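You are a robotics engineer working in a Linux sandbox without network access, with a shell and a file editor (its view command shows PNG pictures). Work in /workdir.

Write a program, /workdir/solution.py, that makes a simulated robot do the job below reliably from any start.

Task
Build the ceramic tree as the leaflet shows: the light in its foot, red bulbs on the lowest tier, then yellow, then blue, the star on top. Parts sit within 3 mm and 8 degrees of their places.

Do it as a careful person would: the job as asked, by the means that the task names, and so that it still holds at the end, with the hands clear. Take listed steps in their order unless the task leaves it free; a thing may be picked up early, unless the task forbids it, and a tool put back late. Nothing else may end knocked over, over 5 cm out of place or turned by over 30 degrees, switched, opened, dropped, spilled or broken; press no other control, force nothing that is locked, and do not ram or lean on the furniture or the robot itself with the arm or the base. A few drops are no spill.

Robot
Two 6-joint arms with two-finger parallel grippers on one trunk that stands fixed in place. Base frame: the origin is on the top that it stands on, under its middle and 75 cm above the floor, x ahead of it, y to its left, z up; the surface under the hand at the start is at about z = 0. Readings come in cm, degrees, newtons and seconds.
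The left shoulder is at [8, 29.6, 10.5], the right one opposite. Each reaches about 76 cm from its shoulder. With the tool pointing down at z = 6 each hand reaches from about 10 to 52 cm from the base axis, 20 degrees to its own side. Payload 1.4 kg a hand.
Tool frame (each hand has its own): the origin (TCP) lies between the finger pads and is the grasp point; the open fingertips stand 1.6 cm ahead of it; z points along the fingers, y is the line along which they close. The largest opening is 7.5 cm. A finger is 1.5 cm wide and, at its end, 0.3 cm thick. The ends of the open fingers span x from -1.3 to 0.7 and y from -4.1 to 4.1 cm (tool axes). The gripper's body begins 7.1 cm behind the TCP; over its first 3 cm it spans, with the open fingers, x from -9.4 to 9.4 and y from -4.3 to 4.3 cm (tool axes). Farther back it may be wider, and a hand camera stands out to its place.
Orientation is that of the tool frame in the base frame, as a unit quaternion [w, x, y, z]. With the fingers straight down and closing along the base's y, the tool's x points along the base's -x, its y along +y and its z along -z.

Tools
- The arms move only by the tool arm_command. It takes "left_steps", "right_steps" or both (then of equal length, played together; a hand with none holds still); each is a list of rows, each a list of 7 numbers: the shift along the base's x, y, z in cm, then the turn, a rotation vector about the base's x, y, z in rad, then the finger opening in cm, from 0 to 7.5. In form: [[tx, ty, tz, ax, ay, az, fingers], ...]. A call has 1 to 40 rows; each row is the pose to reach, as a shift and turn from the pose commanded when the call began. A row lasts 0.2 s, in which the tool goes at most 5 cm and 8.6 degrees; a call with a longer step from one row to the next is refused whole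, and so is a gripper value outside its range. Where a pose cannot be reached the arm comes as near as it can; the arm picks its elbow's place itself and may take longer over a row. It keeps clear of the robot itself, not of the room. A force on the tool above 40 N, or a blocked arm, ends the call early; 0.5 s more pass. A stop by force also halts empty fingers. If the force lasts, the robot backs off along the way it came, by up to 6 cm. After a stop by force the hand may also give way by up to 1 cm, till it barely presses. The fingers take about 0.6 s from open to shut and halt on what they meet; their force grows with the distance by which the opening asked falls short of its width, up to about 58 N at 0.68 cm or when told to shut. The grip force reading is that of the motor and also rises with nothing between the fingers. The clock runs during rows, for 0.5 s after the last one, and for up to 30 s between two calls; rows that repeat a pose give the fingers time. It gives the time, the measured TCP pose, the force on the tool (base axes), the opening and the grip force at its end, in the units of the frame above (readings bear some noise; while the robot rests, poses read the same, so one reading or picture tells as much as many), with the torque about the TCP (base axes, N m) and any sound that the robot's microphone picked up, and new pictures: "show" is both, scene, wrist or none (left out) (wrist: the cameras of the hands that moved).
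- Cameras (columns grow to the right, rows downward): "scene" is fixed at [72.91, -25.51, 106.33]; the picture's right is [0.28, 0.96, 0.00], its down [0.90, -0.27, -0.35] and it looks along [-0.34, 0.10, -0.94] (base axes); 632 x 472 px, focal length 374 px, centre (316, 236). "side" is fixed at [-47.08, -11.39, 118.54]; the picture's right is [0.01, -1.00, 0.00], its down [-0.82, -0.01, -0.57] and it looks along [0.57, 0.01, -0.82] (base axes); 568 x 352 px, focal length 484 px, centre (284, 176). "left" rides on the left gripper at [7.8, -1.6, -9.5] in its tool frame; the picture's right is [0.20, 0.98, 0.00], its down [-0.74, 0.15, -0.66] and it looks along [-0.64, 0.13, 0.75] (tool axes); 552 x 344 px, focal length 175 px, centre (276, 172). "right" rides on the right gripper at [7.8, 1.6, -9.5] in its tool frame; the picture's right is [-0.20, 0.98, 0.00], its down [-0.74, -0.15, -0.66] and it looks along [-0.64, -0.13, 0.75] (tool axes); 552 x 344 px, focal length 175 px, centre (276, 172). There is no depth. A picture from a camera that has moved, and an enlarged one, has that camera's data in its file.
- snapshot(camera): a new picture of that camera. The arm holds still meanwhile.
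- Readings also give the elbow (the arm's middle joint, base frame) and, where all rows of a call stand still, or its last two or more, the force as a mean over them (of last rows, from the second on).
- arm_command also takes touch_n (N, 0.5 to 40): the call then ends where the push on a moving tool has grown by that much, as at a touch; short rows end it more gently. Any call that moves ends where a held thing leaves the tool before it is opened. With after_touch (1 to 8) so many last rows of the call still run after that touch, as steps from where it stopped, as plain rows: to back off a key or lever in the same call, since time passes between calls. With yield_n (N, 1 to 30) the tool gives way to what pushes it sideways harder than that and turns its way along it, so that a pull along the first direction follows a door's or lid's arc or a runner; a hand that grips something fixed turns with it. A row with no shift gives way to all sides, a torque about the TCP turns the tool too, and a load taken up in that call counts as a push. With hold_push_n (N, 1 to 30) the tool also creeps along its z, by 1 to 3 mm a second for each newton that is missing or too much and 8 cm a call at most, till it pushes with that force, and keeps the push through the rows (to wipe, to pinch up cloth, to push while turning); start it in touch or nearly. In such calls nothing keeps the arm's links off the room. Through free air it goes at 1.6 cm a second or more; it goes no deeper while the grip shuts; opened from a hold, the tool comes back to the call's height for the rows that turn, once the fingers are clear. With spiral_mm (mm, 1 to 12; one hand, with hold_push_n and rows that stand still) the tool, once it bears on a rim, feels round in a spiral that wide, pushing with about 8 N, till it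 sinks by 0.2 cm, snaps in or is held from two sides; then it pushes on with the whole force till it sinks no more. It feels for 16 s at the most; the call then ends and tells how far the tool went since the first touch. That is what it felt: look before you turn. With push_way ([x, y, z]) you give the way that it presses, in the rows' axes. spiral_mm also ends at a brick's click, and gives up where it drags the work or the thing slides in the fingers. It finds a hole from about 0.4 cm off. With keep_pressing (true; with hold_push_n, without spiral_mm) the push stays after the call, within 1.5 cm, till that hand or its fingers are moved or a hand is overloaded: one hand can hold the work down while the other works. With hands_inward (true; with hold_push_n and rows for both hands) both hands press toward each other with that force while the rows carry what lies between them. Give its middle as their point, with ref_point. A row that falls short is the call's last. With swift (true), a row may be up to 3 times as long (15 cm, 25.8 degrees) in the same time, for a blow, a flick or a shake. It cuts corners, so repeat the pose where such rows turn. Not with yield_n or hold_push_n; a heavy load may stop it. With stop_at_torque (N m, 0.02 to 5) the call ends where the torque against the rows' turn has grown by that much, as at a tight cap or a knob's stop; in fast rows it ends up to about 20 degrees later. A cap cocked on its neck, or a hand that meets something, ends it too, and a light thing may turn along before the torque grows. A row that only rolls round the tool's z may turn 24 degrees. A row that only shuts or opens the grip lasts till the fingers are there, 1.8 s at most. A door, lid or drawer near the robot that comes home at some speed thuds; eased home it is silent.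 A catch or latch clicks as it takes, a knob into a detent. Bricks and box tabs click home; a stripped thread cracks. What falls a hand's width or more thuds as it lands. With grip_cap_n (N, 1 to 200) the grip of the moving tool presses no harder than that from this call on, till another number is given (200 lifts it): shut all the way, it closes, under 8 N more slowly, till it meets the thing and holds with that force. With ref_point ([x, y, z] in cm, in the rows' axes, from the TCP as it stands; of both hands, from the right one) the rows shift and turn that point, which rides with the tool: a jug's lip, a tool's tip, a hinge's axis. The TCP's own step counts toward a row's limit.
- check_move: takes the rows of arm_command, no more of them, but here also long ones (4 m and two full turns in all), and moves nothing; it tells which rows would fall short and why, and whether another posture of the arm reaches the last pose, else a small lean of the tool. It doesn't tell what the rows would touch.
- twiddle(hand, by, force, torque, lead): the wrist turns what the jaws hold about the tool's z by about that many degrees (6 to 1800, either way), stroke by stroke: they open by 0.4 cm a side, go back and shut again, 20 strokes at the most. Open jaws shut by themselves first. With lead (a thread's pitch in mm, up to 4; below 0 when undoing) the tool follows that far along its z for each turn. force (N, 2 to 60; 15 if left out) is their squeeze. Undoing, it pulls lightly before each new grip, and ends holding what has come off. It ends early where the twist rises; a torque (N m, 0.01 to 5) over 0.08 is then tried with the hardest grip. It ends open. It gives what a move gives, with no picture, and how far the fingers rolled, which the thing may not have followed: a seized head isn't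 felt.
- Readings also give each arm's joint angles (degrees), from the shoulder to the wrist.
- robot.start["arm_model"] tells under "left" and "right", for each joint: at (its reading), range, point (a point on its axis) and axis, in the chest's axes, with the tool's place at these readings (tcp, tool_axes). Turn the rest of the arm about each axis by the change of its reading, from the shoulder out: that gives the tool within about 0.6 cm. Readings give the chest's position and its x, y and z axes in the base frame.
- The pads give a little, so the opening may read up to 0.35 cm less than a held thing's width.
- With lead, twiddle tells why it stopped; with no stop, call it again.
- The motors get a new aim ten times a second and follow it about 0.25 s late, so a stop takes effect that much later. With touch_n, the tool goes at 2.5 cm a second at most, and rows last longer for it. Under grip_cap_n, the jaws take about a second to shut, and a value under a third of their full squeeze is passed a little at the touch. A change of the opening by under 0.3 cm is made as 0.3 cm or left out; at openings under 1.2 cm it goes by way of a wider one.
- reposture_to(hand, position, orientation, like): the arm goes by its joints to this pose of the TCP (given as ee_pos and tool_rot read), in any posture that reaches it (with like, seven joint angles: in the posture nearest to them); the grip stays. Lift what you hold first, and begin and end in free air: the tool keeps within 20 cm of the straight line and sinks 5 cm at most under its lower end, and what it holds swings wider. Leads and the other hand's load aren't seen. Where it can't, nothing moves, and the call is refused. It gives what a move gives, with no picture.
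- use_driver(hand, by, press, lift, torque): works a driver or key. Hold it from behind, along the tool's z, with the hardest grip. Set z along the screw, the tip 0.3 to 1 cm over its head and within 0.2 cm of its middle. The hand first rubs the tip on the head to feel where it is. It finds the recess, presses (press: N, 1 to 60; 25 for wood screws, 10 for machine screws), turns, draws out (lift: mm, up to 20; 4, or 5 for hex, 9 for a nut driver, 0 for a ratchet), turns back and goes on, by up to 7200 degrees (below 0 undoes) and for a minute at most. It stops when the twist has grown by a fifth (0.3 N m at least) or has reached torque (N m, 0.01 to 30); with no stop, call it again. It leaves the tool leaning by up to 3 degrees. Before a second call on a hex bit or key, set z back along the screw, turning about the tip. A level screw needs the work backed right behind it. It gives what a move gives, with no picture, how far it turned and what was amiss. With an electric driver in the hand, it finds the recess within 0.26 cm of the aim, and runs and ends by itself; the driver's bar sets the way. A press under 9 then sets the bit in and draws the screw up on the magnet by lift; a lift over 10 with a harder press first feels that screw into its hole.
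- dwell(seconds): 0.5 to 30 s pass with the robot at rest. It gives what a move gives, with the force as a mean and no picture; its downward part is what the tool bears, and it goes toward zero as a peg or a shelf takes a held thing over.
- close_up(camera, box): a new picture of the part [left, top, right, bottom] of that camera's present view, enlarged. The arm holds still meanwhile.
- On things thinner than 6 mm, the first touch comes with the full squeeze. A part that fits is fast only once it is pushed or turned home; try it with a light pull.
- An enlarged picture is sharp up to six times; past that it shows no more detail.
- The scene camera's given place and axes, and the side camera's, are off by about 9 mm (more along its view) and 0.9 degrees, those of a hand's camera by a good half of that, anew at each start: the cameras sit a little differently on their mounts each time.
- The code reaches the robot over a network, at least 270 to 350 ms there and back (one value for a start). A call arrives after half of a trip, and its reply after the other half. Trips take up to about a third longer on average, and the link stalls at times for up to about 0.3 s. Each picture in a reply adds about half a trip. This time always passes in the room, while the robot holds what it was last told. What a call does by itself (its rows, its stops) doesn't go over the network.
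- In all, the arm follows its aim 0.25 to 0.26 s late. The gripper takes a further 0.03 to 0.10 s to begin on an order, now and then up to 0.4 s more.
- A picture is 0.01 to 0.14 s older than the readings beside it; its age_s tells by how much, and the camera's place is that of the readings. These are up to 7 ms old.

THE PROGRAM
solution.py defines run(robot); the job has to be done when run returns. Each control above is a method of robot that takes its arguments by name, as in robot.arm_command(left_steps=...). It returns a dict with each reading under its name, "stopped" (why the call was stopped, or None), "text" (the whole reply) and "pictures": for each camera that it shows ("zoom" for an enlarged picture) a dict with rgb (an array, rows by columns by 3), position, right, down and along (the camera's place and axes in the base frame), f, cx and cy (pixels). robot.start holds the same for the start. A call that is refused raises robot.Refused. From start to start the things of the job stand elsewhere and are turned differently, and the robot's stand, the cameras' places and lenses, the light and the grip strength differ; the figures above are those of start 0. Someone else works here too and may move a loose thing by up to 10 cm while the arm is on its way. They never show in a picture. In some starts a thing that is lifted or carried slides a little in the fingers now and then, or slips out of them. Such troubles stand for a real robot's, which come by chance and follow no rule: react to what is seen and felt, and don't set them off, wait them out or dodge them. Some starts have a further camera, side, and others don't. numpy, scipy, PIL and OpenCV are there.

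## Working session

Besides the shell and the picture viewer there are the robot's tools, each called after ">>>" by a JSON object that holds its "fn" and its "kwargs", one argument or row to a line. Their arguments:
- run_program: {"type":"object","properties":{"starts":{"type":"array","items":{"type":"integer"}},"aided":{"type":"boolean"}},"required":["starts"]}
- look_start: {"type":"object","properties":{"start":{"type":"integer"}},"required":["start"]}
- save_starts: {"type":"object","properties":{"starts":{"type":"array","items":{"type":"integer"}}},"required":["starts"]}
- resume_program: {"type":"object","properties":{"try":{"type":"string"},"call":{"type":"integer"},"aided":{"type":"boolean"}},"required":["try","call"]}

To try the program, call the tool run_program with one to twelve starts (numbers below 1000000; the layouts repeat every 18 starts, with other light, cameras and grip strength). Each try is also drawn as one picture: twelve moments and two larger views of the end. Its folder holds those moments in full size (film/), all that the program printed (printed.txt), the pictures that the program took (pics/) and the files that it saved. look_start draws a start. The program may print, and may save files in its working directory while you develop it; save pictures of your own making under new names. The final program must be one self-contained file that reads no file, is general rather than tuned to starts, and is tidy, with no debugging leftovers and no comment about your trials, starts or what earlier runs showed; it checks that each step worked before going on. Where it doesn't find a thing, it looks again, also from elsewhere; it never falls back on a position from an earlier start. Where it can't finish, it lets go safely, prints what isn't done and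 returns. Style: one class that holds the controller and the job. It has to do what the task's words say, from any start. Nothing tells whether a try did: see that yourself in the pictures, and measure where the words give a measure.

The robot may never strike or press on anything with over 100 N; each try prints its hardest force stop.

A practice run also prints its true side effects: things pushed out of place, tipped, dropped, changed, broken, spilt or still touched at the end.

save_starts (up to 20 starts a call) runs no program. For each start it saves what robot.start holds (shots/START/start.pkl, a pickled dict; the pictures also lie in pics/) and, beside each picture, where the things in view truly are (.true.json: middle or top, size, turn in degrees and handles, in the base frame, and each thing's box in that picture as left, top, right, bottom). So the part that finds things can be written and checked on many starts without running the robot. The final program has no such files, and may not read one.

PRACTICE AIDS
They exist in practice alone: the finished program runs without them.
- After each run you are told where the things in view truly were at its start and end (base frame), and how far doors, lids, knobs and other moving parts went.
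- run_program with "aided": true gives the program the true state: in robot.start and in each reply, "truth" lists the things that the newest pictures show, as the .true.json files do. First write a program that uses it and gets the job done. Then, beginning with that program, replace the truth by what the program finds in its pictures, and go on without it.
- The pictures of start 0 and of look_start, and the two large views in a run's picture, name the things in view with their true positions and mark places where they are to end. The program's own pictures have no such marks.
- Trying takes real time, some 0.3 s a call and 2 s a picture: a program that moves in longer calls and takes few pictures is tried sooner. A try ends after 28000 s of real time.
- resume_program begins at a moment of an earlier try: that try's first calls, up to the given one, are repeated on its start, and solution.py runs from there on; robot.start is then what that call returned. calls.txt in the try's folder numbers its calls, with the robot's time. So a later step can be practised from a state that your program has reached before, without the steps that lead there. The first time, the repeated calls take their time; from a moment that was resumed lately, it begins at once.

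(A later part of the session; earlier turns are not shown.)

```bash
cd /workdir; cat dev/p4_vision.py
```

```text
    # ------------------------------------------------------------ seeing

    def scene(self, frame=None, without=()):
        """All that may hide something, as (pose, solids) in a body's frame."""
        back = inverse(self.world(frame))
        scene = [(self.world(body), body.solids) for body in self.things + self.arms if body not in without]
        scene += [pair for arm in self.arms for pair in zip(arm.frames, LIMBS)] + [(np.eye(4), STAND)]
        return [(back @ pose, solids) for pose, solids in scene]

    def shoot(self, camera, centre=None, zoom=1.0):
        """A new picture, enlarged about a pixel of the camera's whole view."""
        size = np.array(camera.picture['rgb'].shape[1::-1])
        if zoom > 1.1:
            half = size / zoom / 2
            centre = np.clip(centre, half, size - half)
            corners = [int(value) for value in np.r_[centre - half, centre + half].round()]
            picture = self.robot.close_up(camera=camera.name, box=corners)['pictures']['zoom']
        else:
            picture = self.robot.snapshot(camera=camera.name)['pictures'][camera.name]
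        if camera.parent:
            self.read_picture(camera.parent, picture)
        return SimpleNamespace(camera=camera, picture=picture, planes={})

    def in_sight(self, view, points, border=0.0, without=()):
        """Which points of the world show in a picture, at least border cm from its edge."""
        local = apply(inverse(self.world(view.camera)), points)
        room = border * view.picture['f'] / np.maximum(local[:, 2:], 1.0)
        free = cast(np.zeros(3), local, self.scene(view.camera, without))[0] > length(local)
        return free & (local[:, 2] > 1) & in_frame(view.picture, project(view.picture, local), room)

    def sights(self, view, body):
        """What a fit of a body needs: its expected pose with rates and covariance, its solids and the scene."""
        expected, rates, spread = self.relation(view.camera, body)
        distance = length(expected[:3, 3])
        ray = expected[:3, 3] @ expected[:3, :3] / distance
        size = view.picture['f'] / distance * (3.0 if body in self.arms else max(body.model.radius, 2.0))
        warp = np.hypot(0.003, (0.5 if view.camera.parent else 1.5) / size)
        spread = 1.01 * spread + spread_of(1.5 * warp / DEG, 0.25, 0.012, 0.012)
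        spread[3:, 3:] += (warp * distance) ** 2 * np.outer(ray, ray)
        sharp = view.picture['f'] / distance > 15
        solids = [piece for piece in body.solids if sharp or piece.paint != 'crease']
        return SimpleNamespace(expected=expected, rates=rates, spread=spread, solids=solids, sharp=sharp,
                               scene=self.scene(view.camera, [body]))

    def settle(self, view, body, sights, pose):
        """Fits a body from a pose near the true one and lets the filter learn from it.

        True where the picture bears it out, False where it speaks against it, None where it can't tell.
        """
        fit = fit_outline(view.picture, pose, sights.expected, sights.spread, sights.solids, sights.scene)
        if fit is None:
            return None
        change = twist_of(inverse(sights.expected) @ fit.pose)
        if fit.share < 0.4 or change @ np.linalg.solve(sights.spread, change) > 40:
            return False
        if fit.share < 0.62:
            return None
        self.absorb(sights.rates, sights.spread, change, fit.information)
        return True

    def locate(self, view, body):
        """Looks for a known body within its uncertainty; the answer is that of settle."""
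        sights = self.sights(view, body)
        spread, turns = sights.spread, [0.0]
        if spread[2, 2] > (9 * DEG) ** 2:
            turns = np.arange(-45, 45, 11.25) * DEG
            turns = turns[(turns ** 2 < 7 * spread[2, 2]) & (abs(turns) <= body.model.period / 2 + DEG)]
            turns = turns if sights.sharp or body.kind != 'foot' else [0.0]
            spread = spread - np.outer(spread[2], spread[2]) * (1 - (4 * DEG) ** 2 / spread[2, 2]) / spread[2, 2]
        tries = [(*sweep_outline(view.picture, sights.expected @ turn(2, angle), spread, sights.solids,
                                 sights.scene, view.planes), angle) for angle in turns]
        pose, _, angle = max(tries, key=lambda found: found[1] - 0.01 * abs(found[2]))
        if angle:
            self.nudge(self.root(body), angle * np.eye(6)[2])
            sights = self.sights(view, body)
        found = self.settle(view, body, sights, pose)
        if angle and not found:
            self.nudge(self.root(body), -angle * np.eye(6)[2])
        return found

    def follow_up(self, view, thing):
        """Locates a thing that matters now, allowing that it may have been shifted or have slid."""
        root = self.root(thing)
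        held = [slack(root.model, 8 * size, 0.3 * size) for size in (0, 1, 2.5)] if root.parent else []
        for extra in held or (0, self.resting_spread(root, 0.6)):
            before = self.spread.copy()
            self.loosen(root, extra)
            if self.locate(view, thing):
                return True
            self.spread = before
        return False

    def study(self, view, targets=()):
        """Updates all that a picture shows, big things first; tells whether the targets were found."""
        found, back = [], inverse(self.world(view.camera))
        for thing in sorted(self.things, key=lambda thing: (thing not in targets, -thing.model.radius)):
            if thing in targets:
                found.append(self.follow_up(view, thing))
                thing.sightings += bool(found[-1])
            elif thing in self.things and thing.kind != 'leaflet':
                self.review(view, thing, apply(back @ self.world(thing), [Z * thing.model.height / 2])[0])
        self.discover(view)
        return all(found)

    def review(self, view, thing, middle):
        """Updates a bystander, or drops it where it plainly isn't any more."""
        size = thing.model.radius * view.picture['f'] / max(middle[2], 1.0)
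        if middle[2] < 3 or size < 4 or not in_frame(view.picture, project(view.picture, middle), -size):
            return
        doubt = self.doubt(view.camera, thing)
        if doubt > 1.0 + thing.model.radius:
            return
        found = self.locate(view, thing)
        thing.sightings += bool(found)
        if found is False and thing.parent is None and not self.guests(thing):
            axis = apply(self.world(thing), np.outer((0.2, 0.6, 1.0), Z) * thing.model.height)
            if self.in_sight(view, axis, thing.model.radius + doubt, [thing]).all():
                self.forget(thing)

    @staticmethod
    def resting_spread(thing, across):
        """The doubt about a thing that rests somewhere, free to have moved across the table."""
        upright, leaning = thing.pose[2, 2] > 0.9, thing.pose[2, 3] > 0.3
        yaw = 0.1 if upright and not thing.model.period else 12
        tilt = 5 if leaning else 0.15 if thing.model.radius > 1 else 1
        carry = adjoint(inverse(thing.pose) @ shift(*thing.pose[:3, 3]))
        return carry @ spread_of(tilt, yaw, across, 0.12 if leaning else 0.02) @ carry.T

    def on_table(self, points, margin=0.0):
        """Which points lie before the wall and within an arm's length."""
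        near = np.min([length(points[:, :2] - arm.base[:2]) for arm in self.arms], 0) < 85
        sheet = self.one('leaflet')
        if sheet is None:
            return near
        depth = apply(inverse(sheet.pose), points)[:, 0]
        return near & (depth < WALL - margin) & (depth > WALL - TABLE_DEPTH + margin)

    def discover(self, view):
        """Takes the coloured patches that nothing known accounts for as new things."""
        for colour, mask in colour_masks(view.picture['rgb'] * view.camera.gains).items():
            hulls = [hull for hull in blobs(mask) if in_frame(view.picture, hull, 2).all()]
            for hull in hulls:
                eye = self.world(view.camera)
                pixels = (hull[::1 + len(hull) // 8] * 2 + middle_of(hull)) / 3
                rays = unproject(view.picture, pixels) @ eye[:3, :3].T
                if (rays[:, 2] > -0.15 * length(rays)).any():
                    continue
                ground = eye[:3, 3] - rays * eye[2, 3] / rays[:, 2:]
                if not self.on_table(ground).any():
                    continue
                depth, paint = cast(eye[:3, 3], rays, self.scene(without=[self.one('board')]))
                if np.mean(depth < length(ground - eye[:3, 3])) < 0.3:
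                    self.recognise(view, colour, hull)
        if self.one('board') is None and self.one('star'):
            self.find_board(view, self.one('star'))

    def guesses(self, view, colour, hull):
        """The kinds and poses whose outline is most like a patch, as (likeness, kind, pose)."""
        eye, board = self.world(view.camera), self.one('board')
        ray = eye[:3, :3] @ unproject(view.picture, middle_of(hull))
        guesses = []
        for kind, part in MODELS.items():
            for rest in part.rests if part.colour == colour else ():
                middle = apply(rest, part.tinted).mean(0)
                pose = shift(*(eye[:3, 3] + ray * (middle[2] - eye[2, 3]) / ray[2] - middle)) @ rest
                if board and kind != 'star' and gaps(pose[None, :3, 3], np.zeros(1), board.pose, board.solids[:1], 1) <= 0.01:
                    rise = BOARD_TOP - (PEG if part.depth == PEG and rest[2, 2] > 0.9 else 0)
                    pose = shift(*(ray * rise / ray[2])) @ pose
                shadow = hull_of(project(view.picture, apply(inverse(eye) @ pose, part.tinted)))
                offset = unproject(view.picture, middle_of(shadow)) @ eye[:3, :3].T
                height = pose[2, 3] - rest[2, 3] + middle[2] - eye[2, 3]
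                pose = shift(*(ray / ray[2] - offset / offset[2]) * height) @ pose
                guesses.append((likeness(hull, shadow), kind, pose))
        guesses.sort(key=lambda guess: -guess[0])
        return [guess for guess in guesses[:6] if guess[0] > max(0.5, guesses[0][0] - 0.15)]

    def recognise(self, view, colour, hull):
        back, scene, best = inverse(self.world(view.camera)), self.scene(view.camera), None
        for overlap, kind, pose in self.guesses(view, colour, hull):
            probe = SimpleNamespace(pose=pose, model=MODELS[kind])
            solids = [piece for piece in probe.model.solids if piece.paint != 'crease']
            found, score = sweep_outline(view.picture, back @ pose, self.resting_spread(probe, 0.2), solids, scene,
                                         view.planes)
            score += overlap + 0.05 * pose[2, 2]
            if best is None or score > best[0]:
                best = score, kind, probe, found
        if best is None or len(self.things) > SLOTS - 10:
            return
        _, kind, probe, found = best
        for other in self.things:
            apart = length(self.world(other)[:3, 3] - probe.pose[:3, 3])
            if other.kind == kind and apart < 1.0 + 2 * self.doubt(view.camera, other):
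                return
        thing = self.add_thing(kind, probe.pose, self.resting_spread(probe, 4.0))
        sights = self.sights(view, thing)
        sights.solids = [piece for piece in sights.solids if piece.paint != 'crease']
        if not self.settle(view, thing, sights, found):
            return self.forget(thing)
        self.places.append(thing.pose[:2, 3])
        if kind == 'foot':
            self.loosen(thing, spread_of(0, 30, 0, 0))

    def find_leaflet(self, view):
        """Tries each green patch as each of the leaflet's drawings, with the sheet turned every way."""
        eye, sheet = self.world(view.camera), MODELS['leaflet']
        masks = colour_masks(view.picture['rgb'] * view.camera.gains)
        rays = [eye[:3, :3] @ unproject(view.picture, middle_of(hull)) for hull in blobs(masks['green'])]
        poses = [shift(*(eye[:3, 3] + ray * (mark[2] - eye[2, 3]) / ray[2])) @ turn(2, np.arange(-120, 120, 3) * DEG)
                 @ shift(*-mark) for ray in rays if ray[2] < -0.1 for mark in sheet.green]
        poses = np.concatenate(poses + [shift(2 * TABLE_DEPTH)[None]])
        poses = poses[inverse(poses)[:, 0, 3] < -10]

        def share(mask, marks):
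            pixels = project(view.picture, apply(inverse(eye) @ poses, marks))
            return (np.sqrt(sample(cv2.blur(np.float32(mask), (3, 3)), pixels)) * in_frame(view.picture, pixels)).mean(1)

        pale = cv2.erode(np.uint8(masks['white'] | masks['green']), np.ones((3, 3)))
        score = (share(masks['green'], sheet.green) * share(masks['white'], sheet.white)
                 * (1 - share(pale, sheet.neither)) ** 0.5)
        best = poses[score.argmax()]
        rivals = (length(poses[:, :3, 3] - best[:3, 3]) > 6) | (abs(wrap(yaw_of(poses) - yaw_of(best))) > 15 * DEG)
        if score.max() > max(0.33, 1.4 * score[rivals].max(initial=0)):
            self.locate(view, self.add_thing('leaflet', best, spread_of(1.5, 3, 1.5, 0.7)))

    def find_board(self, view, star):
        """Seeks the pattern of holes that lies around the star."""
        board, best = MODELS['board'], (0.3, None)
        if star.parent or star.pose[2, 2] < 0.9:
            return
        back, scene = inverse(self.world(view.camera)), self.scene(view.camera)
        for angle in np.arange(-1, 2) * 10 * DEG:
            for side in (-QUARTER, QUARTER):
                pose = shift(*star.pose[:2, 3]) @ turn(2, yaw_of(star.pose) + side + angle)
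                found, score = sweep_outline(view.picture, back @ pose, spread_of(0.1, 3, 0.2, 0.05), board.solids,
                                             scene, view.planes)
                if score > best[0]:
                    best = score, found, pose
        if best[1] is not None:
            thing = self.add_thing('board', best[2], spread_of(0.1, 8, 3, 0.05))
            if not self.settle(view, thing, self.sights(view, thing), best[1]):
                return self.forget(thing)
            for other in [other for other in self.things if other.kind.endswith('bulb') and other.parent is None]:
                if gaps(other.pose[None, :3, 3], np.zeros(1), thing.pose, board.solids[:1], 2) < 1:
                    self.forget(other)

    def survey(self):
        """Pictures of the fixed cameras that cover the table, tile by tile."""
        for camera in [camera for camera in self.cameras if camera.parent is None]:
            local = apply(inverse(camera.pose), GROUND[self.on_table(GROUND)])
            pixels = project(camera.picture, local)
            left = in_frame(camera.picture, pixels, 2) & (local[:, 2] > 0)
            zoom = np.clip(9 * np.median(local[:, 2]) / camera.picture['f'], 1.2, 4)
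            half = np.array(camera.picture['rgb'].shape[1::-1]) / zoom / 2
            covers = (abs(pixels[:, None] - pixels) < 0.8 * half).all(-1)
            while left.sum() > 8:
                best = covers[:, left].sum(1).argmax()
                left &= ~covers[best]
                yield self.shoot(camera, pixels[best], zoom)

    def look(self, arm, targets, points=None, margin=1.0):
        """Studies a picture of the hand's camera, enlarged to hold some points (or the whole view)."""
        camera, centre, zoom = arm.camera, None, 1.0
        if points is not None:
            local = apply(inverse(self.world(camera)), points)
            pixels = project(camera.picture, local)
            room = margin * camera.picture['f'] / np.maximum(local[:, 2:], 3)
            low, high = (pixels - room).min(0), (pixels + room).max(0)
            centre, zoom = (low + high) / 2, min(4.0, *(camera.picture['rgb'].shape[1::-1] / (high - low)))
        return self.study(self.shoot(camera, centre, zoom), targets)
```

```bash
cd /workdir; cat dev/p5_motion.py dev/p6_job.py
```

```text
    # ------------------------------------------------------------ moving

    def send(self, arm, rows, **options):
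        """Plays rows of commanded joint angles."""
        for chunk in np.array_split(rows, 1 + (len(rows) - 1) // 24):
            start, poses = tool_pose(arm.base, arm.command), tool_pose(arm.base, chunk)
            turns = Rotation.from_matrix(poses[:, :3, :3] @ start[:3, :3].T).as_rotvec()
            steps = np.c_[poses[:, :3, 3] - start[:3, 3], turns, np.full(len(chunk), arm.opening)]
            reply = self.robot.arm_command(**{arm.name + '_steps': steps.tolist()}, **options)
            self.read(arm, reply)
            short = 'out of reach' in reply['text'] and length(arm.told[:3, 3] - poses[-1, :3, 3]) > 0.7
            arm.command = (arm.reading if reply['stopped'] or short else chunk[-1]).copy()
            if short:
                arm.barred.append(rows[-1])
                raise RuntimeError(f'the {arm.name} arm falls short')
            if reply['stopped']:
                raise RuntimeError(f"the {arm.name} arm was stopped: {reply['stopped']}")
            if self.has_lost(arm):
                raise RuntimeError(f'the {arm.held.kind} has slipped out')

    @staticmethod
    def has_lost(arm):
        return arm.held is not None and arm.width < 0.5 * arm.held.model.width

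    def follow(self, arm, path, free=True):
        """Drives an arm through rows of true joint angles, leading each joint by what its friction holds back.

        What a move through free air falls short by is allowed for in the moves that follow.
        """
        aims = path + arm.reading - arm.joints
        busy = np.ptp(aims, axis=0) > 0.05 * DEG
        ways = np.sign(np.diff(aims, axis=0))
        self.send(arm, np.where(busy, aims + JOINT_LAG * np.vstack([ways[0], ways]), arm.command))
        miss = (arm.reading - aims[-1]) * busy * free
        allowance = miss * (0.9 - 0.4 / (1 + (miss / (0.2 * DEG)) ** 2))
        arm.command, arm.sag = arm.command + allowance, arm.sag + allowance

    def line(self, arm, goal, step):
        """Rows of true joint angles that take the tool straight to a pose."""
        twist = twist_of(inverse(arm.pose) @ goal)
        path = solve_joints(arm.base, np.array([arm.pose @ motion(twist * share) for share in np.arange(7) / 6]))
        if joint_margin(path[-1] - arm.errors[:6]) < -0.5 * DEG:
            raise RuntimeError(f"a pose is out of the {arm.name} arm's reach")
        return spaced(arm.base, path, step, 6.5 * DEG)

    def slide(self, arm, goal, step=1.2, free=True):
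        self.follow(arm, self.line(arm, goal, step), free)

    def alight(self, arm, goal):
        """Comes down on a pose with every joint on the move, so that friction acts alike each time."""
        end, above = solve_joints(arm.base, np.array([goal, shift(z=0.8) @ goal]))
        back = np.where(above - end > 1e-6, 1, -1) * np.clip(abs(above - end), 1.3 * JOINT_LAG, 4 * DEG)
        lead_in = self.line(arm, tool_pose(arm.base, end + 0.95 * back), 1.2)
        self.follow(arm, np.vstack([lead_in, end + np.outer((1, 0.66, 0.33, 0), back)]))

    def highest(self, arm, pose, height):
        """A pose raised by up to that height, as far as the arm can follow."""
        poses = shift(z=np.linspace(0, height, 13)) @ pose
        reached = joint_margin(solve_joints(arm.base, poses) - arm.errors[:6]) > DEG
        return poses[np.cumprod(reached[1:]).sum()]

    def lift(self, arm, height):
        self.slide(arm, self.highest(arm, arm.pose, height))

    def grip(self, arm, force):
        arm.opening, arm.sag = 0.0, np.zeros(6)
        self.send(arm, arm.command[None], grip_cap_n=force)

    def release(self, arm, opening):
        """Opens the fingers and takes the strain off the joints, so that the hand stays where it is."""
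        arm.command = arm.command - arm.sag * (arm.held is not None)
        arm.opening, arm.held = min(opening, 7.5), None
        self.send(arm, arm.reading[None])

    def clearances(self, arm, joints, opening, load=None):
        """For each row of joint angles the gap to the table, to the robot and to each thing, up to 4 cm."""
        frames = links(arm.base, joints)
        balls = hand_balls(opening, arm.camera.pose[:3, 3])
        if load:
            filling = part_balls(load.model)
            balls = np.vstack([balls, np.c_[apply(load.pose, filling[:, :3]), filling[:, 3]]])
        hand, limbs = apply(frames[:, 6], balls[:, :3]), limb_balls(frames)
        centres, radii = np.concatenate([hand, limbs], 1), np.r_[balls[:, 3], np.full(limbs.shape[1], 5.5)]
        other = self.arms[arm is self.arms[0]]
        parked = links(other.base, other.rest)
        obstacles = [(self.world(thing), thing.solids) for thing in self.things if thing is not arm.held]
        obstacles += [(np.eye(4), KEEP_OUT), (parked[0], PLINTH), *zip(parked, LIMBS), (parked[6], other.solids)]
        return np.array([(centres[..., 2] - radii).min(1)]
                        + [gaps(hand, balls[:, 3] + 3 - 2 * k, frames[:, k], LIMBS[k], 4) for k in (0, 1)]
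                        + [gaps(centres, radii, pose, solids, 4) for pose, solids in obstacles])

    def strain(self, arm, poses, opening, focus=None, rise=0.0, room=0.0):
        """What tool poses cost: much near joint limits and things or with the focus hidden, endless if impossible."""
        joints = solve_joints(arm.base, np.stack([poses, shift(z=rise) @ poses]))
        readings = joints - arm.errors[:6]
        leeway = np.minimum(readings - JOINT_RANGE[0], JOINT_RANGE[1] - readings).min(0)
        lenses = apply(poses, [arm.camera.pose[:3, 3]])[..., 0, :]
        possible = (leeway.min(-1) > 1.5 * DEG) & (lenses[..., 2] > 1)
        for barred in arm.barred:
            possible &= (abs(readings - barred).max(-1) > 12 * DEG).all(0)
        cost = np.full(possible.shape, np.inf)
        if possible.any():
            gap = np.minimum(self.clearances(arm, joints[0][possible], opening) - room, 3)
            cost[possible] = ((8 * DEG / leeway[possible]).sum(1) + 1.5 * (1 - poses[possible][:, 2, 2] ** 2)
                              + np.where(gap > 0.03, 0.6 / (abs(gap) + 0.1) - 0.6 / 3.1, np.inf).sum(0))
            if focus is not None:
                scene = [(self.world(thing), thing.solids) for thing in self.things if thing is not arm.held]
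                for point in focus + 0.7 * turn(2, TURNS[::8])[:, :3, 0]:
                    rays = lenses[possible] - point
                    cost[possible] += 3 * (cast(point, rays, scene + [(np.eye(4), STAND)])[0] < length(rays))
        return cost

    def travel(self, arm, goal, opening=None):
        """Takes the tool to a pose by the shortest free route, with the other arm parked."""
        self.park(self.arms[arm is self.arms[0]])
        self.route(arm, solve_joints(arm.base, goal), opening)

    def route(self, arm, goal, opening=None):
        opening = arm.opening if opening is None else opening
        width = arm.width if arm.held else max(opening, arm.width)
        ends = np.array([arm.joints, goal])
        lifts = np.array([(0, 0, 0, 0, 0, 0), (0, -7, 0, 0, 0, 0), (0, -15, -3, 0, 0, 0), (0, -30, -5, 0, 0, 0)]) * DEG
        folded = np.array([0, -20, 95, 60, 0, 0]) * DEG
        vias = [np.clip([*(end + lifts), folded + end * (1, 0, 0, 0, 0, 1)], *JOINT_RANGE) for end in ends]
        paths = [np.array([ends[0], first, second, ends[1]]) for first in vias[0] for second in vias[1]]
        paths.sort(key=lambda path: length(np.diff(path, axis=0) * (3, 3, 2, 1, 1, 1)).sum())
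        at_ends = self.clearances(arm, ends, width, arm.held)
        wanted = np.r_[7.0, 1.0, 1.0, np.full(len(at_ends) - 3, min(3.5, 2.0 + self.doubt(None, arm)))][:, None]
        for path in paths:
            joints = spaced(arm.base, path, 1.5, 7 * DEG)
            steps = np.arange(len(joints))
            needed = np.minimum(wanted, np.minimum(at_ends[:, :1] + 0.25 * steps, at_ends[:, 1:] + 0.25 * steps[::-1]))
            if (self.clearances(arm, joints, width, arm.held) > needed - 0.4).all():
                arm.opening = opening
                if arm.held:
                    self.loosen(arm.held, slack(arm.held.model, 0.7, 0.02))
                return self.follow(arm, spaced(arm.base, path, 2.6 if arm.held else 3.6, 6.5 * DEG))
        raise RuntimeError(f'the {arm.name} arm has no free route')

    def park(self, arm):
        """Raises a hand out of the other's way."""
        if abs(arm.joints - arm.rest).max() > 10 * DEG:
            self.route(arm, arm.rest)

    def choose_rest(self, arm):
        swings = np.arange(-40, 41, 10) * DEG
        postures = np.outer(swings, np.eye(6)[0]) + np.array([0, -25, 75, 65, 0, 0]) * DEG
        room = np.minimum(self.clearances(arm, postures, 7.5)[3:].min(0), 3.9)
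        arm.rest = postures[(room + 0.5 * swings * np.sign(arm.base[1])).argmax()]

    def viewpoints(self, arm, target, distances):
        """Tool poses from which the hand's camera has a point in the free half of its view, with their costs."""
        camera = arm.camera
        ray = camera.pose[:3, :3] @ unproject(camera.picture, (camera.picture['cx'], 0.55 * camera.picture['cy']))
        ahead = camera.pose[:3, 3] + np.outer(distances, ray / length(ray))
        attitudes = attitude(TURNS[:, None], np.arange(0, 51, 12.5) * DEG).reshape(-1, 1, 4, 4)
        poses = (shift(*target) @ attitudes @ shift(*-ahead.T)).reshape(-1, 4, 4)
        cost = self.strain(arm, poses, 7.5, target, room=2.5) + 0.08 * np.tile(distances, len(attitudes))
        return poses, np.where(poses[:, 2, 3] > 10, cost, np.inf)

    # ------------------------------------------------------------ exploring

    def explore(self):
        """Finds the leaflet and the parts, and learns the errors of both arms."""
        for camera in self.cameras:
            if camera.parent is None and self.one('leaflet') is None:
                self.find_leaflet(SimpleNamespace(camera=camera, picture=camera.picture, planes={}))
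        for arm, swing in itertools.product(self.arms[::-1], (0, 35, -35)):
            if self.one('leaflet') is None:
                self.route(arm, np.array([swing, -20, 90, 65, 0, 0]) * DEG)
                self.find_leaflet(self.shoot(arm.camera))
        for arm in self.arms:
            self.choose_rest(arm)
            self.park(arm)
        for view in self.survey():
            self.study(view)
        for arm in self.arms:
            self.calibrate(arm)

    def calibrate(self, arm):
        """Looks at the big things near an arm from several sides, and at its own fingers."""
        marks = [thing for thing in self.things if thing.model.colour in ('green', 'white')]
        marks.sort(key=lambda thing: abs(length(thing.pose[:3, 3] - arm.base) - 35) - 4 * thing.model.radius)
        headings = []
        for mark, opening in zip(marks[:2] * 3, (7.5, 4.5, 2.0)):
            if self.visit(self.top_of(mark), (24, 32, 42), headings, [arm], opening):
                self.locate(self.shoot(arm.camera, np.array(arm.camera.picture['rgb'].shape[1::-1]) / 2, 3.0), arm)
                self.look(arm, [])

    def top_of(self, thing):
        """A point just above a thing."""
        corners = self.outline_points(thing)
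        return np.r_[(corners.min(0) + corners.max(0))[:2] / 2, corners[:, 2].max() + 0.2]

    def outline_points(self, thing):
        return apply(self.world(thing), thing.model.corners)

    def visit(self, point, distances, headings=None, arms=None, opening=None):
        """Brings the camera with the best view to a point, from a heading not yet in the list; gives its arm."""
        headings, options = [] if headings is None else headings, []
        for arm in arms or [arm for arm in self.arms if arm.held is None]:
            poses, cost = self.viewpoints(arm, point, distances)
            cost += sum(2 + 2 * np.cos(yaw_of(poses) - heading) for heading in headings)
            options.append((cost.min(), arm, poses[cost.argmin()]))
        cost, arm, pose = min(options, key=lambda option: option[0])
        if not np.isfinite(cost):
            return None
        headings.append(yaw_of(pose))
        self.travel(arm, pose, opening)
        return arm

    def inspect(self, thing):
        """Looks closely at a thing, from another side too if need be; tells whether it is there."""
        headings = []
        for _ in range(2):
            arm = self.visit(self.top_of(thing), (20, 26, 34), headings)
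            if arm and self.look(arm, [thing], self.outline_points(thing), 3):
                return True
        return False

    def loose(self, kind):
        return [thing for thing in self.things if thing.kind == kind and thing.seat is None]

    def views(self):
        """Ever more laborious pictures: from where the hands are, from the fixed cameras, then from all around."""
        for arm in self.arms:
            if abs(arm.joints - arm.rest).max() > 10 * DEG:
                yield self.shoot(arm.camera)
                self.park(arm)
        spots = GROUND[self.on_table(GROUND, 2)]
        worth = np.exp(-length(spots[:, None, :2] - np.array(self.places)).min(1) / 8)
        worth *= 1 + 4 * np.exp(-length(spots[:, :2] - self.last_loss) / 12)
        seen = np.zeros(len(spots), bool)
        for view in self.survey():
            seen |= self.in_sight(view, spots, 3)
            yield view
        worth[seen] *= 0.25
        for _ in range(16):
            target = spots[(worth * ((length(spots[:, None] - spots) < 14) @ worth)).argmax()]
            worth[length(spots - target) < 7] *= 0.1
            arm = self.visit(target, (26, 34, 44))
            if arm:
                view = self.shoot(arm.camera)
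                worth[self.in_sight(view, spots, 3) & (length(spots - arm.pose[:3, 3]) < 28)] *= 0.1
                yield view

    def search(self, kind):
        """Looks the table over until a loose part of a kind shows."""
        for view in self.views():
            self.study(view)
            if self.loose(kind):
                return
        raise LookupError(f'no {kind} is to be seen')
```

```bash
cd /workdir; cat dev/p7_plan.py dev/p8_hands.py dev/p9_job.py
```

```text
    # ------------------------------------------------------------ planning

    @staticmethod
    def turns_for(pose, period):
        """The turns about its own axis at which a part at a pose can be gripped."""
        return np.arange(0, 2 * np.pi - DEG, period or (np.pi if pose[2, 2] < 0.5 else TURNS[1]))

    def grips(self, part, pose, turns, gape, focus):
        """The cost of having the hand on a part at a pose, by arm, tilt and turn."""
        poses = grasp(part, pose @ turn(2, turns), TILTS[:, None])
        return np.array([self.strain(arm, poses, part.width + gape, focus, part.depth + 3) for arm in self.arms])

    def stations(self, part, host, pose, seat=None):
        """A place where a part may be put, once for each way that it may be turned there."""
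        place = self.world(host) @ pose
        focus = place[:3, 3] + Z * ((part.depth if host else 0) + 0.3) if part.radius < 2.5 else None
        if seat is None:
            turns, ways = TURNS, round(part.period / TURNS[1]) if part.period >= QUARTER else 1
            costs = self.grips(part, place, turns, GAPE, focus)
            costs = [costs[..., way::ways].min(-1) for way in range(ways)]
        else:
            turns, ways = TURNS[::6] if part.period else TURNS, 1
            costs = [np.max([self.grips(part, place, turns + key * part.period, part.parting, focus).min(-1)
                             for key in range(part.keys)], 0)]
        end_on = 3 * np.exp(-(TILTS / DEG + 39) ** 2 / 18 ** 2) * part.pegged
        return [SimpleNamespace(host=host, pose=pose, seat=seat, turns=turns[way::ways], focus=focus,
                                costs=costs[way] + end_on, onward=np.inf if seat is None else 0.0)
                for way in range(ways)]

    def free_spots(self, radius, moving):
        """Bare places of the table among those where things have stood, with the room around each."""
        spots = GROUND[self.on_table(GROUND, radius + 2)]
        edges = ConvexHull(self.places).equations
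        spots = spots[(spots[:, :2] @ edges[:, :2].T + edges[:, 2]).max(1) < 2]
        obstacles = [(self.world(thing), thing.solids) for thing in self.things if thing is not moving]
        obstacles += [(np.eye(4), STAND)] + [(arm.frames[0], LIMBS[0]) for arm in self.arms]
        room = np.min([gaps(spots[:, None], np.zeros(1), *pair, radius + 6) for pair in obstacles], 0) - radius
        return spots[room > 1.5, :2], room[room > 1.5]

    def stops(self, thing):
        """Places where a part may wait to be taken in another way or by the other hand."""
        part, board, stops = thing.model, self.one('board'), []
        if board and part.pegged:
            others = np.array([self.world(other)[:3, 3] for other in self.things if other not in (thing, board)])
            for hole in shift(*board.model.holes[::2].T, BOARD_TOP - part.depth):
                if length(others - (board.pose @ hole)[:3, 3]).min() > 3:
                    stops += self.stations(part, board, hole)
        if stops:
            return stops
        spots, room = self.free_spots(max(part.radius, 2.0), thing)
        reach = np.array([length(spots - arm.base[:2]) - 33 for arm in self.arms]) ** 2 / 20
        chosen = {k for weights in ((1, 0), (0, 1), (1, 1)) for k in np.argsort(weights @ reach - room)[:3]}
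        return [stop for k in chosen for stop in self.stations(part, None, shift(*spots[k]))]

    def first_grips(self, thing):
        """The cost of taking a part where it is, by arm and tilt; past failures shuffle the choice."""
        pose, part = self.world(thing), thing.model
        if thing.parent in self.arms:
            offs = abs(TILTS - np.arccos(-thing.pose[2, 2]) * np.sign(-thing.pose[0, 2]))
            return np.where(np.outer([arm is thing.parent for arm in self.arms], offs == offs.min()), 0.0, np.inf)
        costs = self.grips(part, pose, self.turns_for(pose, part.period), GAPE, self.top_of(thing)).min(-1)
        return costs + thing.failures * (1 + 2 * self.dice.random(costs.shape))

    def plan(self, things, goals):
        """The first leg of the cheapest way from one of some parts to one of some stations.

        A part that has failed to go in as it is held is put down first.
        """
        starts = np.array([self.first_grips(thing) for thing in things])
        stuck = things[0].parent in self.arms and things[0].failures > 1

        def cheapest(stations):
            totals = starts[:, None] + [station.costs + station.onward for station in stations]
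            return totals.min(), *np.unravel_index(totals.argmin(), totals.shape)

        stations = goals
        if stuck or cheapest(goals)[0] > 2 * LEG:
            stops = self.stops(things[starts.min((1, 2)).argmin()])
            for _ in range(3):
                ahead = np.min([station.costs + station.onward for station in goals + stops], 0)
                for stop in stops:
                    stop.onward = LEG + (stop.costs + ahead).min()
            stations = stops if stuck and stops else goals + stops
        total, thing, station, arm, tilt = cheapest(stations)
        if not np.isfinite(total):
            return None
        return SimpleNamespace(thing=things[thing], station=stations[station], arm=self.arms[arm], tilt=TILTS[tilt],
                               cost=total)
    # ------------------------------------------------------------ picking and placing

    def steer(self, arm, move, goal, look, tolerance):
        """Moves to the pose that goal() gives and corrects by sight till the tool is there."""
        for attempt in range(7):
            move(arm, goal())
            if not look():
                raise RuntimeError(f'the {arm.name} hand has lost sight of its work')
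            miss = goal()[:3, 3] - arm.pose[:3, 3]
            if length(miss[:2]) < tolerance + 0.02 * attempt and abs(miss[2]) < 0.12 + tolerance + 0.04 * attempt:
                return
        raise RuntimeError(f'the {arm.name} arm does not come to its aim')

    def pick(self, arm, thing, tilt):
        """Takes a part, lifts it and sees how it sits in the fingers."""
        part, opening = thing.model, min(7.5, thing.model.width + GAPE)

        def look():
            return self.look(arm, [thing], self.outline_points(thing), 1.2)

        for attempt in range(3):
            pose = self.world(thing)
            turns = self.turns_for(pose, part.period)
            poses = grasp(part, pose @ turn(2, turns), tilt)
            cost = self.strain(arm, poses, opening, self.top_of(thing), 3)
            cost += 0.3 * Rotation.from_matrix((inverse(arm.pose) @ poses)[:, :3, :3]).magnitude()
            if not np.isfinite(cost.min()):
                raise RuntimeError(f'the {thing.kind} cannot be gripped that way')
            self.nudge(thing, turns[cost.argmin()] * np.eye(6)[2])
            above = self.highest(arm, poses[cost.argmin()], 6)
            if attempt and length(twist_of(inverse(arm.pose) @ above) * (8, 8, 8, 1, 1, 1)) < 2.5:
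                break
            self.travel(arm, above, opening)
            if not self.look(arm, [thing]) and not look():
                self.lose(thing)
                self.look(arm, [])
                raise RuntimeError(f'the {thing.kind} is not where it was')
        clear = self.top_of(thing)[2] - above[2, 3] + 7.4
        for height, tolerance in ((clear, 0.3), (0.0, 0.13)):
            self.steer(arm, self.slide, lambda: self.highest(arm, grasp(part, self.world(thing), tilt), height), look,
                       tolerance)
        self.grip(arm, part.force)
        if not -0.5 < arm.width - part.width < 0.3:
            self.release(arm, opening)
            raise RuntimeError(f'the fingers have missed the {thing.kind}')
        self.take_over(arm, thing)
        self.lift(arm, 6)
        look()

    def put(self, arm, station):
        """Brings the held part to a station, lets it go there and makes sure that it sits."""
        thing, part, host = arm.held, arm.held.model, station.host
        keyed, error = part.keys > 1 and station.seat is not None, np.zeros(3)
        for attempt in range(8 if keyed else 5):
            if keyed or not attempt:
                seat = self.approach(arm, station, not attempt)
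            height = self.lower(arm, host, seat, error)
            if height < 0.2 + 0.1 * part.depth:
                break
            self.lift(arm, 1.2)
            self.loosen(thing, slack(part, 2, 0.04))
            error = np.r_[self.dice.normal(size=2) * 0.05 * (attempt // part.keys), 0]
            if keyed:
                self.nudge(thing, part.period * np.eye(6)[2])
            elif part.pegged:
                ray = self.world(thing)[:3, 3] - self.world(arm.camera)[:3, 3]
                error[:2] += np.clip(0.7 * ray[:2] / ray[2] * (part.depth - 0.07 - height), -0.17, 0.17)
        else:
            raise RuntimeError(f'the {thing.kind} does not go into its place')
        self.release(arm, part.width + part.parting)
        self.hand_over(thing, host, seat)
        self.lift(arm, part.height - part.grip + 2)
        self.confirm(arm, thing, seat)
        thing.seat = station.seat

    def approach(self, arm, station, first):
        """Brings the held part over a station, turned the handiest way; gives its seat there."""
        thing, part, host = arm.held, arm.held.model, station.host
        depth = part.depth if host else 0.0
        seats = station.pose @ turn(2, station.turns)
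        poses = self.world(host) @ seats @ inverse(thing.pose)
        cost = self.strain(arm, poses, part.width + part.parting, station.focus, depth + 2)
        if not np.isfinite(cost.min()):
            raise RuntimeError(f'the {thing.kind} cannot be put down as it is held')
        seat, pose = seats[cost.argmin()], poses[cost.argmin()]
        if host and first and part.radius > 2.5:
            asides = shift(z=depth + 4) @ pose @ shift(y=np.array([-1, 1]) * (part.radius + 5))
            cost = self.strain(arm, asides, part.width)
            if np.isfinite(cost.min()):
                self.travel(arm, asides[cost.argmin()])
                self.behold(arm, [host, thing])
        self.travel(arm, self.highest(arm, self.world(host) @ seat @ inverse(thing.pose), depth + 4))
        self.behold(arm, self.work(thing, host), self.work_points(thing, host, seat) if host else None)
        return seat

    def behold(self, arm, targets, points=None):
        """Makes sure of the held part and of its host, which is sought anew if it has gone."""
        if self.look(arm, targets, points, 3) or self.look(arm, targets):
            return
        if len(targets) > 1 and self.look(arm, targets[1:]):
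            self.refind(targets[0])
        raise RuntimeError(f'the {arm.name} hand does not see its work')

    @staticmethod
    def work(thing, host):
        """What has to show while a part is steered; a wide one hides its host."""
        return [host, thing] if host and thing.model.radius < 2.5 else [thing]

    def work_points(self, thing, host, seat):
        """What a picture has to hold while a part is steered to a seat."""
        around = apply(self.world(host) @ seat, [(x, y, thing.model.depth) for x in (-3, 3) for y in (-3, 3)])
        return np.vstack([self.outline_points(thing), around])

    def lower(self, arm, host, seat, error):
        """Steers the held part over a seat, allowing for an error of the eye, and lowers it.

        Gives the height above the seat at which it has come to a stand.
        """
        thing = arm.held
        depth = thing.model.depth if host else 0.0

        def look():
            return self.look(arm, self.work(thing, host), self.work_points(thing, host, seat), 1.2)

        def height():
            return self.world(thing)[2, 3] - (self.world(host) @ seat)[2, 3]

        def hover():
            return shift(*Z * (depth + 0.45) - error) @ self.world(host) @ seat @ inverse(thing.pose)

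        self.steer(arm, self.alight if host else self.slide, hover, look, 0.07 if host else 0.5)
        self.probe(thing, host, seat, 'aligned')
        self.slide(arm, shift(z=-height() - 0.2) @ arm.pose, 0.3, free=False)
        self.probe(thing, host, seat, 'down')
        return height()

    def confirm(self, arm, thing, seat):
        """Sees that a part just let go of sits where it should."""
        if not self.look(arm, [thing], self.outline_points(thing), 2) and not self.inspect(thing):
            self.lose(thing)
            raise RuntimeError(f'the {thing.kind} has not stayed in its place')
        self.probe(thing, thing.parent, seat, 'released')
        offset = twist_of(inverse(thing.pose) @ seat)
        if length(offset[:2]) > 7 * DEG or length(offset[3:]) > (0.4 if thing.parent else 1.0):
            raise RuntimeError(f'the {thing.kind} does not sit right')
        self.pin(thing, seat)

    # ------------------------------------------------------------ the job

    def refind(self, thing):
        """Seeks a host that is not where it was; a bare one is forgotten and found like any other part."""
        root = self.root(thing)
        if not any(guest.seat is not None for guest in self.guests(root)):
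            return self.lose(root)
        for double in [other for other in self.things if other.kind == root.kind and other is not root]:
            self.forget(double)
        self.loosen(root, self.resting_spread(root, 4.0))
        for arm in self.arms:
            self.park(arm)
        for view in self.close_ups(thing, 2.5):
            self.locate(view, thing)
        self.inspect(thing)

    def close_ups(self, thing, zoom):
        """Enlarged pictures of a thing from the fixed cameras."""
        for camera in self.cameras:
            if camera.parent is None:
                middle = project(camera.picture, apply(inverse(camera.pose), [self.top_of(thing)]))[0]
                yield self.shoot(camera, middle, zoom)

    def empty_seats(self, kind, host_kind):
        host = self.one(host_kind)
        taken = [guest.seat for guest in self.guests(host) if guest.kind == kind] if host else []
        return [seat for seat in range(len(MODELS[host_kind].seats[kind])) if seat not in taken]

    def undone(self):
        return [step for step in STEPS if self.empty_seats(*step)]

    def next_leg(self, kind, host):
        held = [arm.held for arm in self.arms if arm.held]
        goals = [goal for seat in self.empty_seats(kind, host.kind)
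                 for goal in self.stations(MODELS[kind], host, host.model.seats[kind][seat], seat)]
        return self.plan(held or self.loose(kind), goals)

    def advance(self, kind, host_kind):
        """Carries one part one leg of its way toward a seat of this step."""
        if self.one(host_kind) is None:
            return self.search(host_kind)
        if not self.loose(kind):
            return self.search(kind)
        leg = self.next_leg(kind, self.one(host_kind))
        if leg is None:
            raise LookupError(f'no {kind} can be brought to its place')
        leg.thing.failures += 1
        if leg.arm.held is None:
            self.pick(leg.arm, leg.thing, leg.tilt)
        self.put(leg.arm, leg.station)
        leg.thing.failures -= 1

    def recover(self):
        """Gets the hands free of whatever they are near, after a step that went wrong."""
        for arm in self.arms:
            if self.has_lost(arm):
                self.lose(arm.held)
                self.release(arm, 3.0)
            if self.clearances(arm, arm.joints[None], arm.width, arm.held).min() < 2:
                self.lift(arm, 4)

    def audit(self):
        """Looks the finished tree over; a bulb or the star that is gone from it has to be put in again."""
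        pegs = [(thing, thing.sightings) for thing in self.things if thing.model.pegged and thing.seat is not None]
        for arm in self.arms:
            self.park(arm)
        for view in self.close_ups(self.one('medium tier'), 4):
            self.study(view)
        for thing, sightings in pegs:
            if thing.sightings == sightings and not self.inspect(thing):
                self.lose(thing)

    def work_through(self):
        """Does the steps that are left, recovering from mishaps as long as there is some progress."""
        mishaps = 0
        while self.undone() and mishaps < 12:
            try:
                if mishaps:
                    self.recover()
                seated = sum(thing.seat is not None for thing in self.things)
                self.advance(*self.undone()[0])
                mishaps *= sum(thing.seat is not None for thing in self.things) == seated
            except (RuntimeError, LookupError, self.robot.Refused) as trouble:
                print('Trying again:', trouble)
                mishaps += 5 if isinstance(trouble, LookupError) else 1

    def build(self):
        self.explore()
        self.work_through()
        if not self.undone():
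            self.audit()
            self.work_through()
        for arm in self.arms:
            self.park(arm)


def run(robot):
    TreeBuilder(robot).build()
```

```bash
cd /workdir; cat dev/rexp.py; cat dev/rexp.sh; ls runs | tail -30
```

```text
"""rexp.py RUN start... : replays recorded explorations against the truth"""
import sys; sys.path[:0]=['/workdir/dev','/workdir']
from harness import *
import ov,layouts
NAME={'tree foot':'foot','battery light':'light','large tree tier':'large tier','medium tree tier':'medium tier','small tree tier':'small tier','tree tip':'tip','gold star':'star'}
def truth(n): return [(NAME.get(t['name'],t['name'].replace(' peg','')),np.array(t['centre'])) for t in layouts.things(n%18)]
def score(D,T,tag):
    out=''
    for t in D.things:
        if t.kind in('foot','large tier','medium tier','small tier'):
            c=[p for k,p in T if k==t.kind]
            if not c: continue
            W,_,S=D.relation(None,t); e=W[:2,3]-c[0][:2]; S=(W[:3,:3]@S[3:,3:]@W[:3,:3].T)[:2,:2]
            out+=' %s(%.1f %.1f|%.1f)'%(t.kind[0],*e,np.sqrt(e@np.linalg.solve(S,e)))
    print('  ',tag,len(D.things),out)
def replay(run,n,last=40,verbose=0):
    R=ov.load('%s:%d'%(run,n)); start=pickle.load(open('/workdir/shots/%d/start.pkl'%n,'rb')); T=truth(n)
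    D=Dev(SimpleNamespace(start=start,Refused=Exception)); D.f=open('/workdir/tmp/rexp_%d.txt'%n,'w',buffering=1)
    print(n,[(c.name,c.pose[:3,3].round(0)) for c in D.cameras if c.parent is None])
    for c in D.cameras:
        if c.parent is None and D.one('leaflet') is None: D.find_leaflet(SimpleNamespace(camera=c,picture=c.picture,planes={}))
    prev=None
    for k in sorted(R):
        rec=R[k]; D.robot.n=k
        if k>last: break
        cam=[c for c in D.cameras if c.name==rec['cam']][0]
        if prev is not None and prev is not cam:
            score(D,T,prev.name)
            if prev.parent is None and cam.parent and hasattr(D,'unsettle') and k<22: D.unsettle()
        prev=cam
        for a,(rd,_,wd) in zip(D.arms,rec['arms']): a.width=wd; a.solids=fingers(max(wd,0))+GRIPPER; D.track(a,tool_pose(a.base,rd))
        v=SimpleNamespace(camera=cam,picture=ov.picture(rec),planes={},fits=[],n=k)
        if cam.parent and v.picture['f']>300: D.locate(v,cam.parent)
        else: D.study(v)
        D.recs.append(dict(rec,fits=v.fits))
    score(D,T,prev.name); print('  ',*[a.errors[:6]/DEG for a in D.arms]); return D
if __name__=='__main__':
    os.chdir('/workdir/tmp')
    for n in sys.argv[2:]: replay(sys.argv[1],int(n))
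cd /workdir; python3 dev/rexp.py 17 0 1 2 3 4 > tmp/a.txt & python3 dev/rexp.py 17 5 6 8 9 13 > tmp/b.txt; wait; cat tmp/a.txt tmp/b.txt | sed 's/array//g' | awk '/^[0-9]/{printf "\n%s:",$1; k=0; next} /^   scene/{if(k++==0) printf " | %s",$0; next} /^   (left|right)/{printf " | %s",$0}' | tr -s ' '; echo
002_start14
004_start16
005_start12
006_start13
007_start12
008_start31
009_start11
010_start11
011_start11
012_start11
013_start11
013_start14
014_start11
015_start11
015_start14
015_start15
015_start7
016_start11
017_start0
017_start1
017_start10
017_start12
017_start13
017_start2
017_start3
017_start4
017_start5
017_start6
017_start8
017_start9
```

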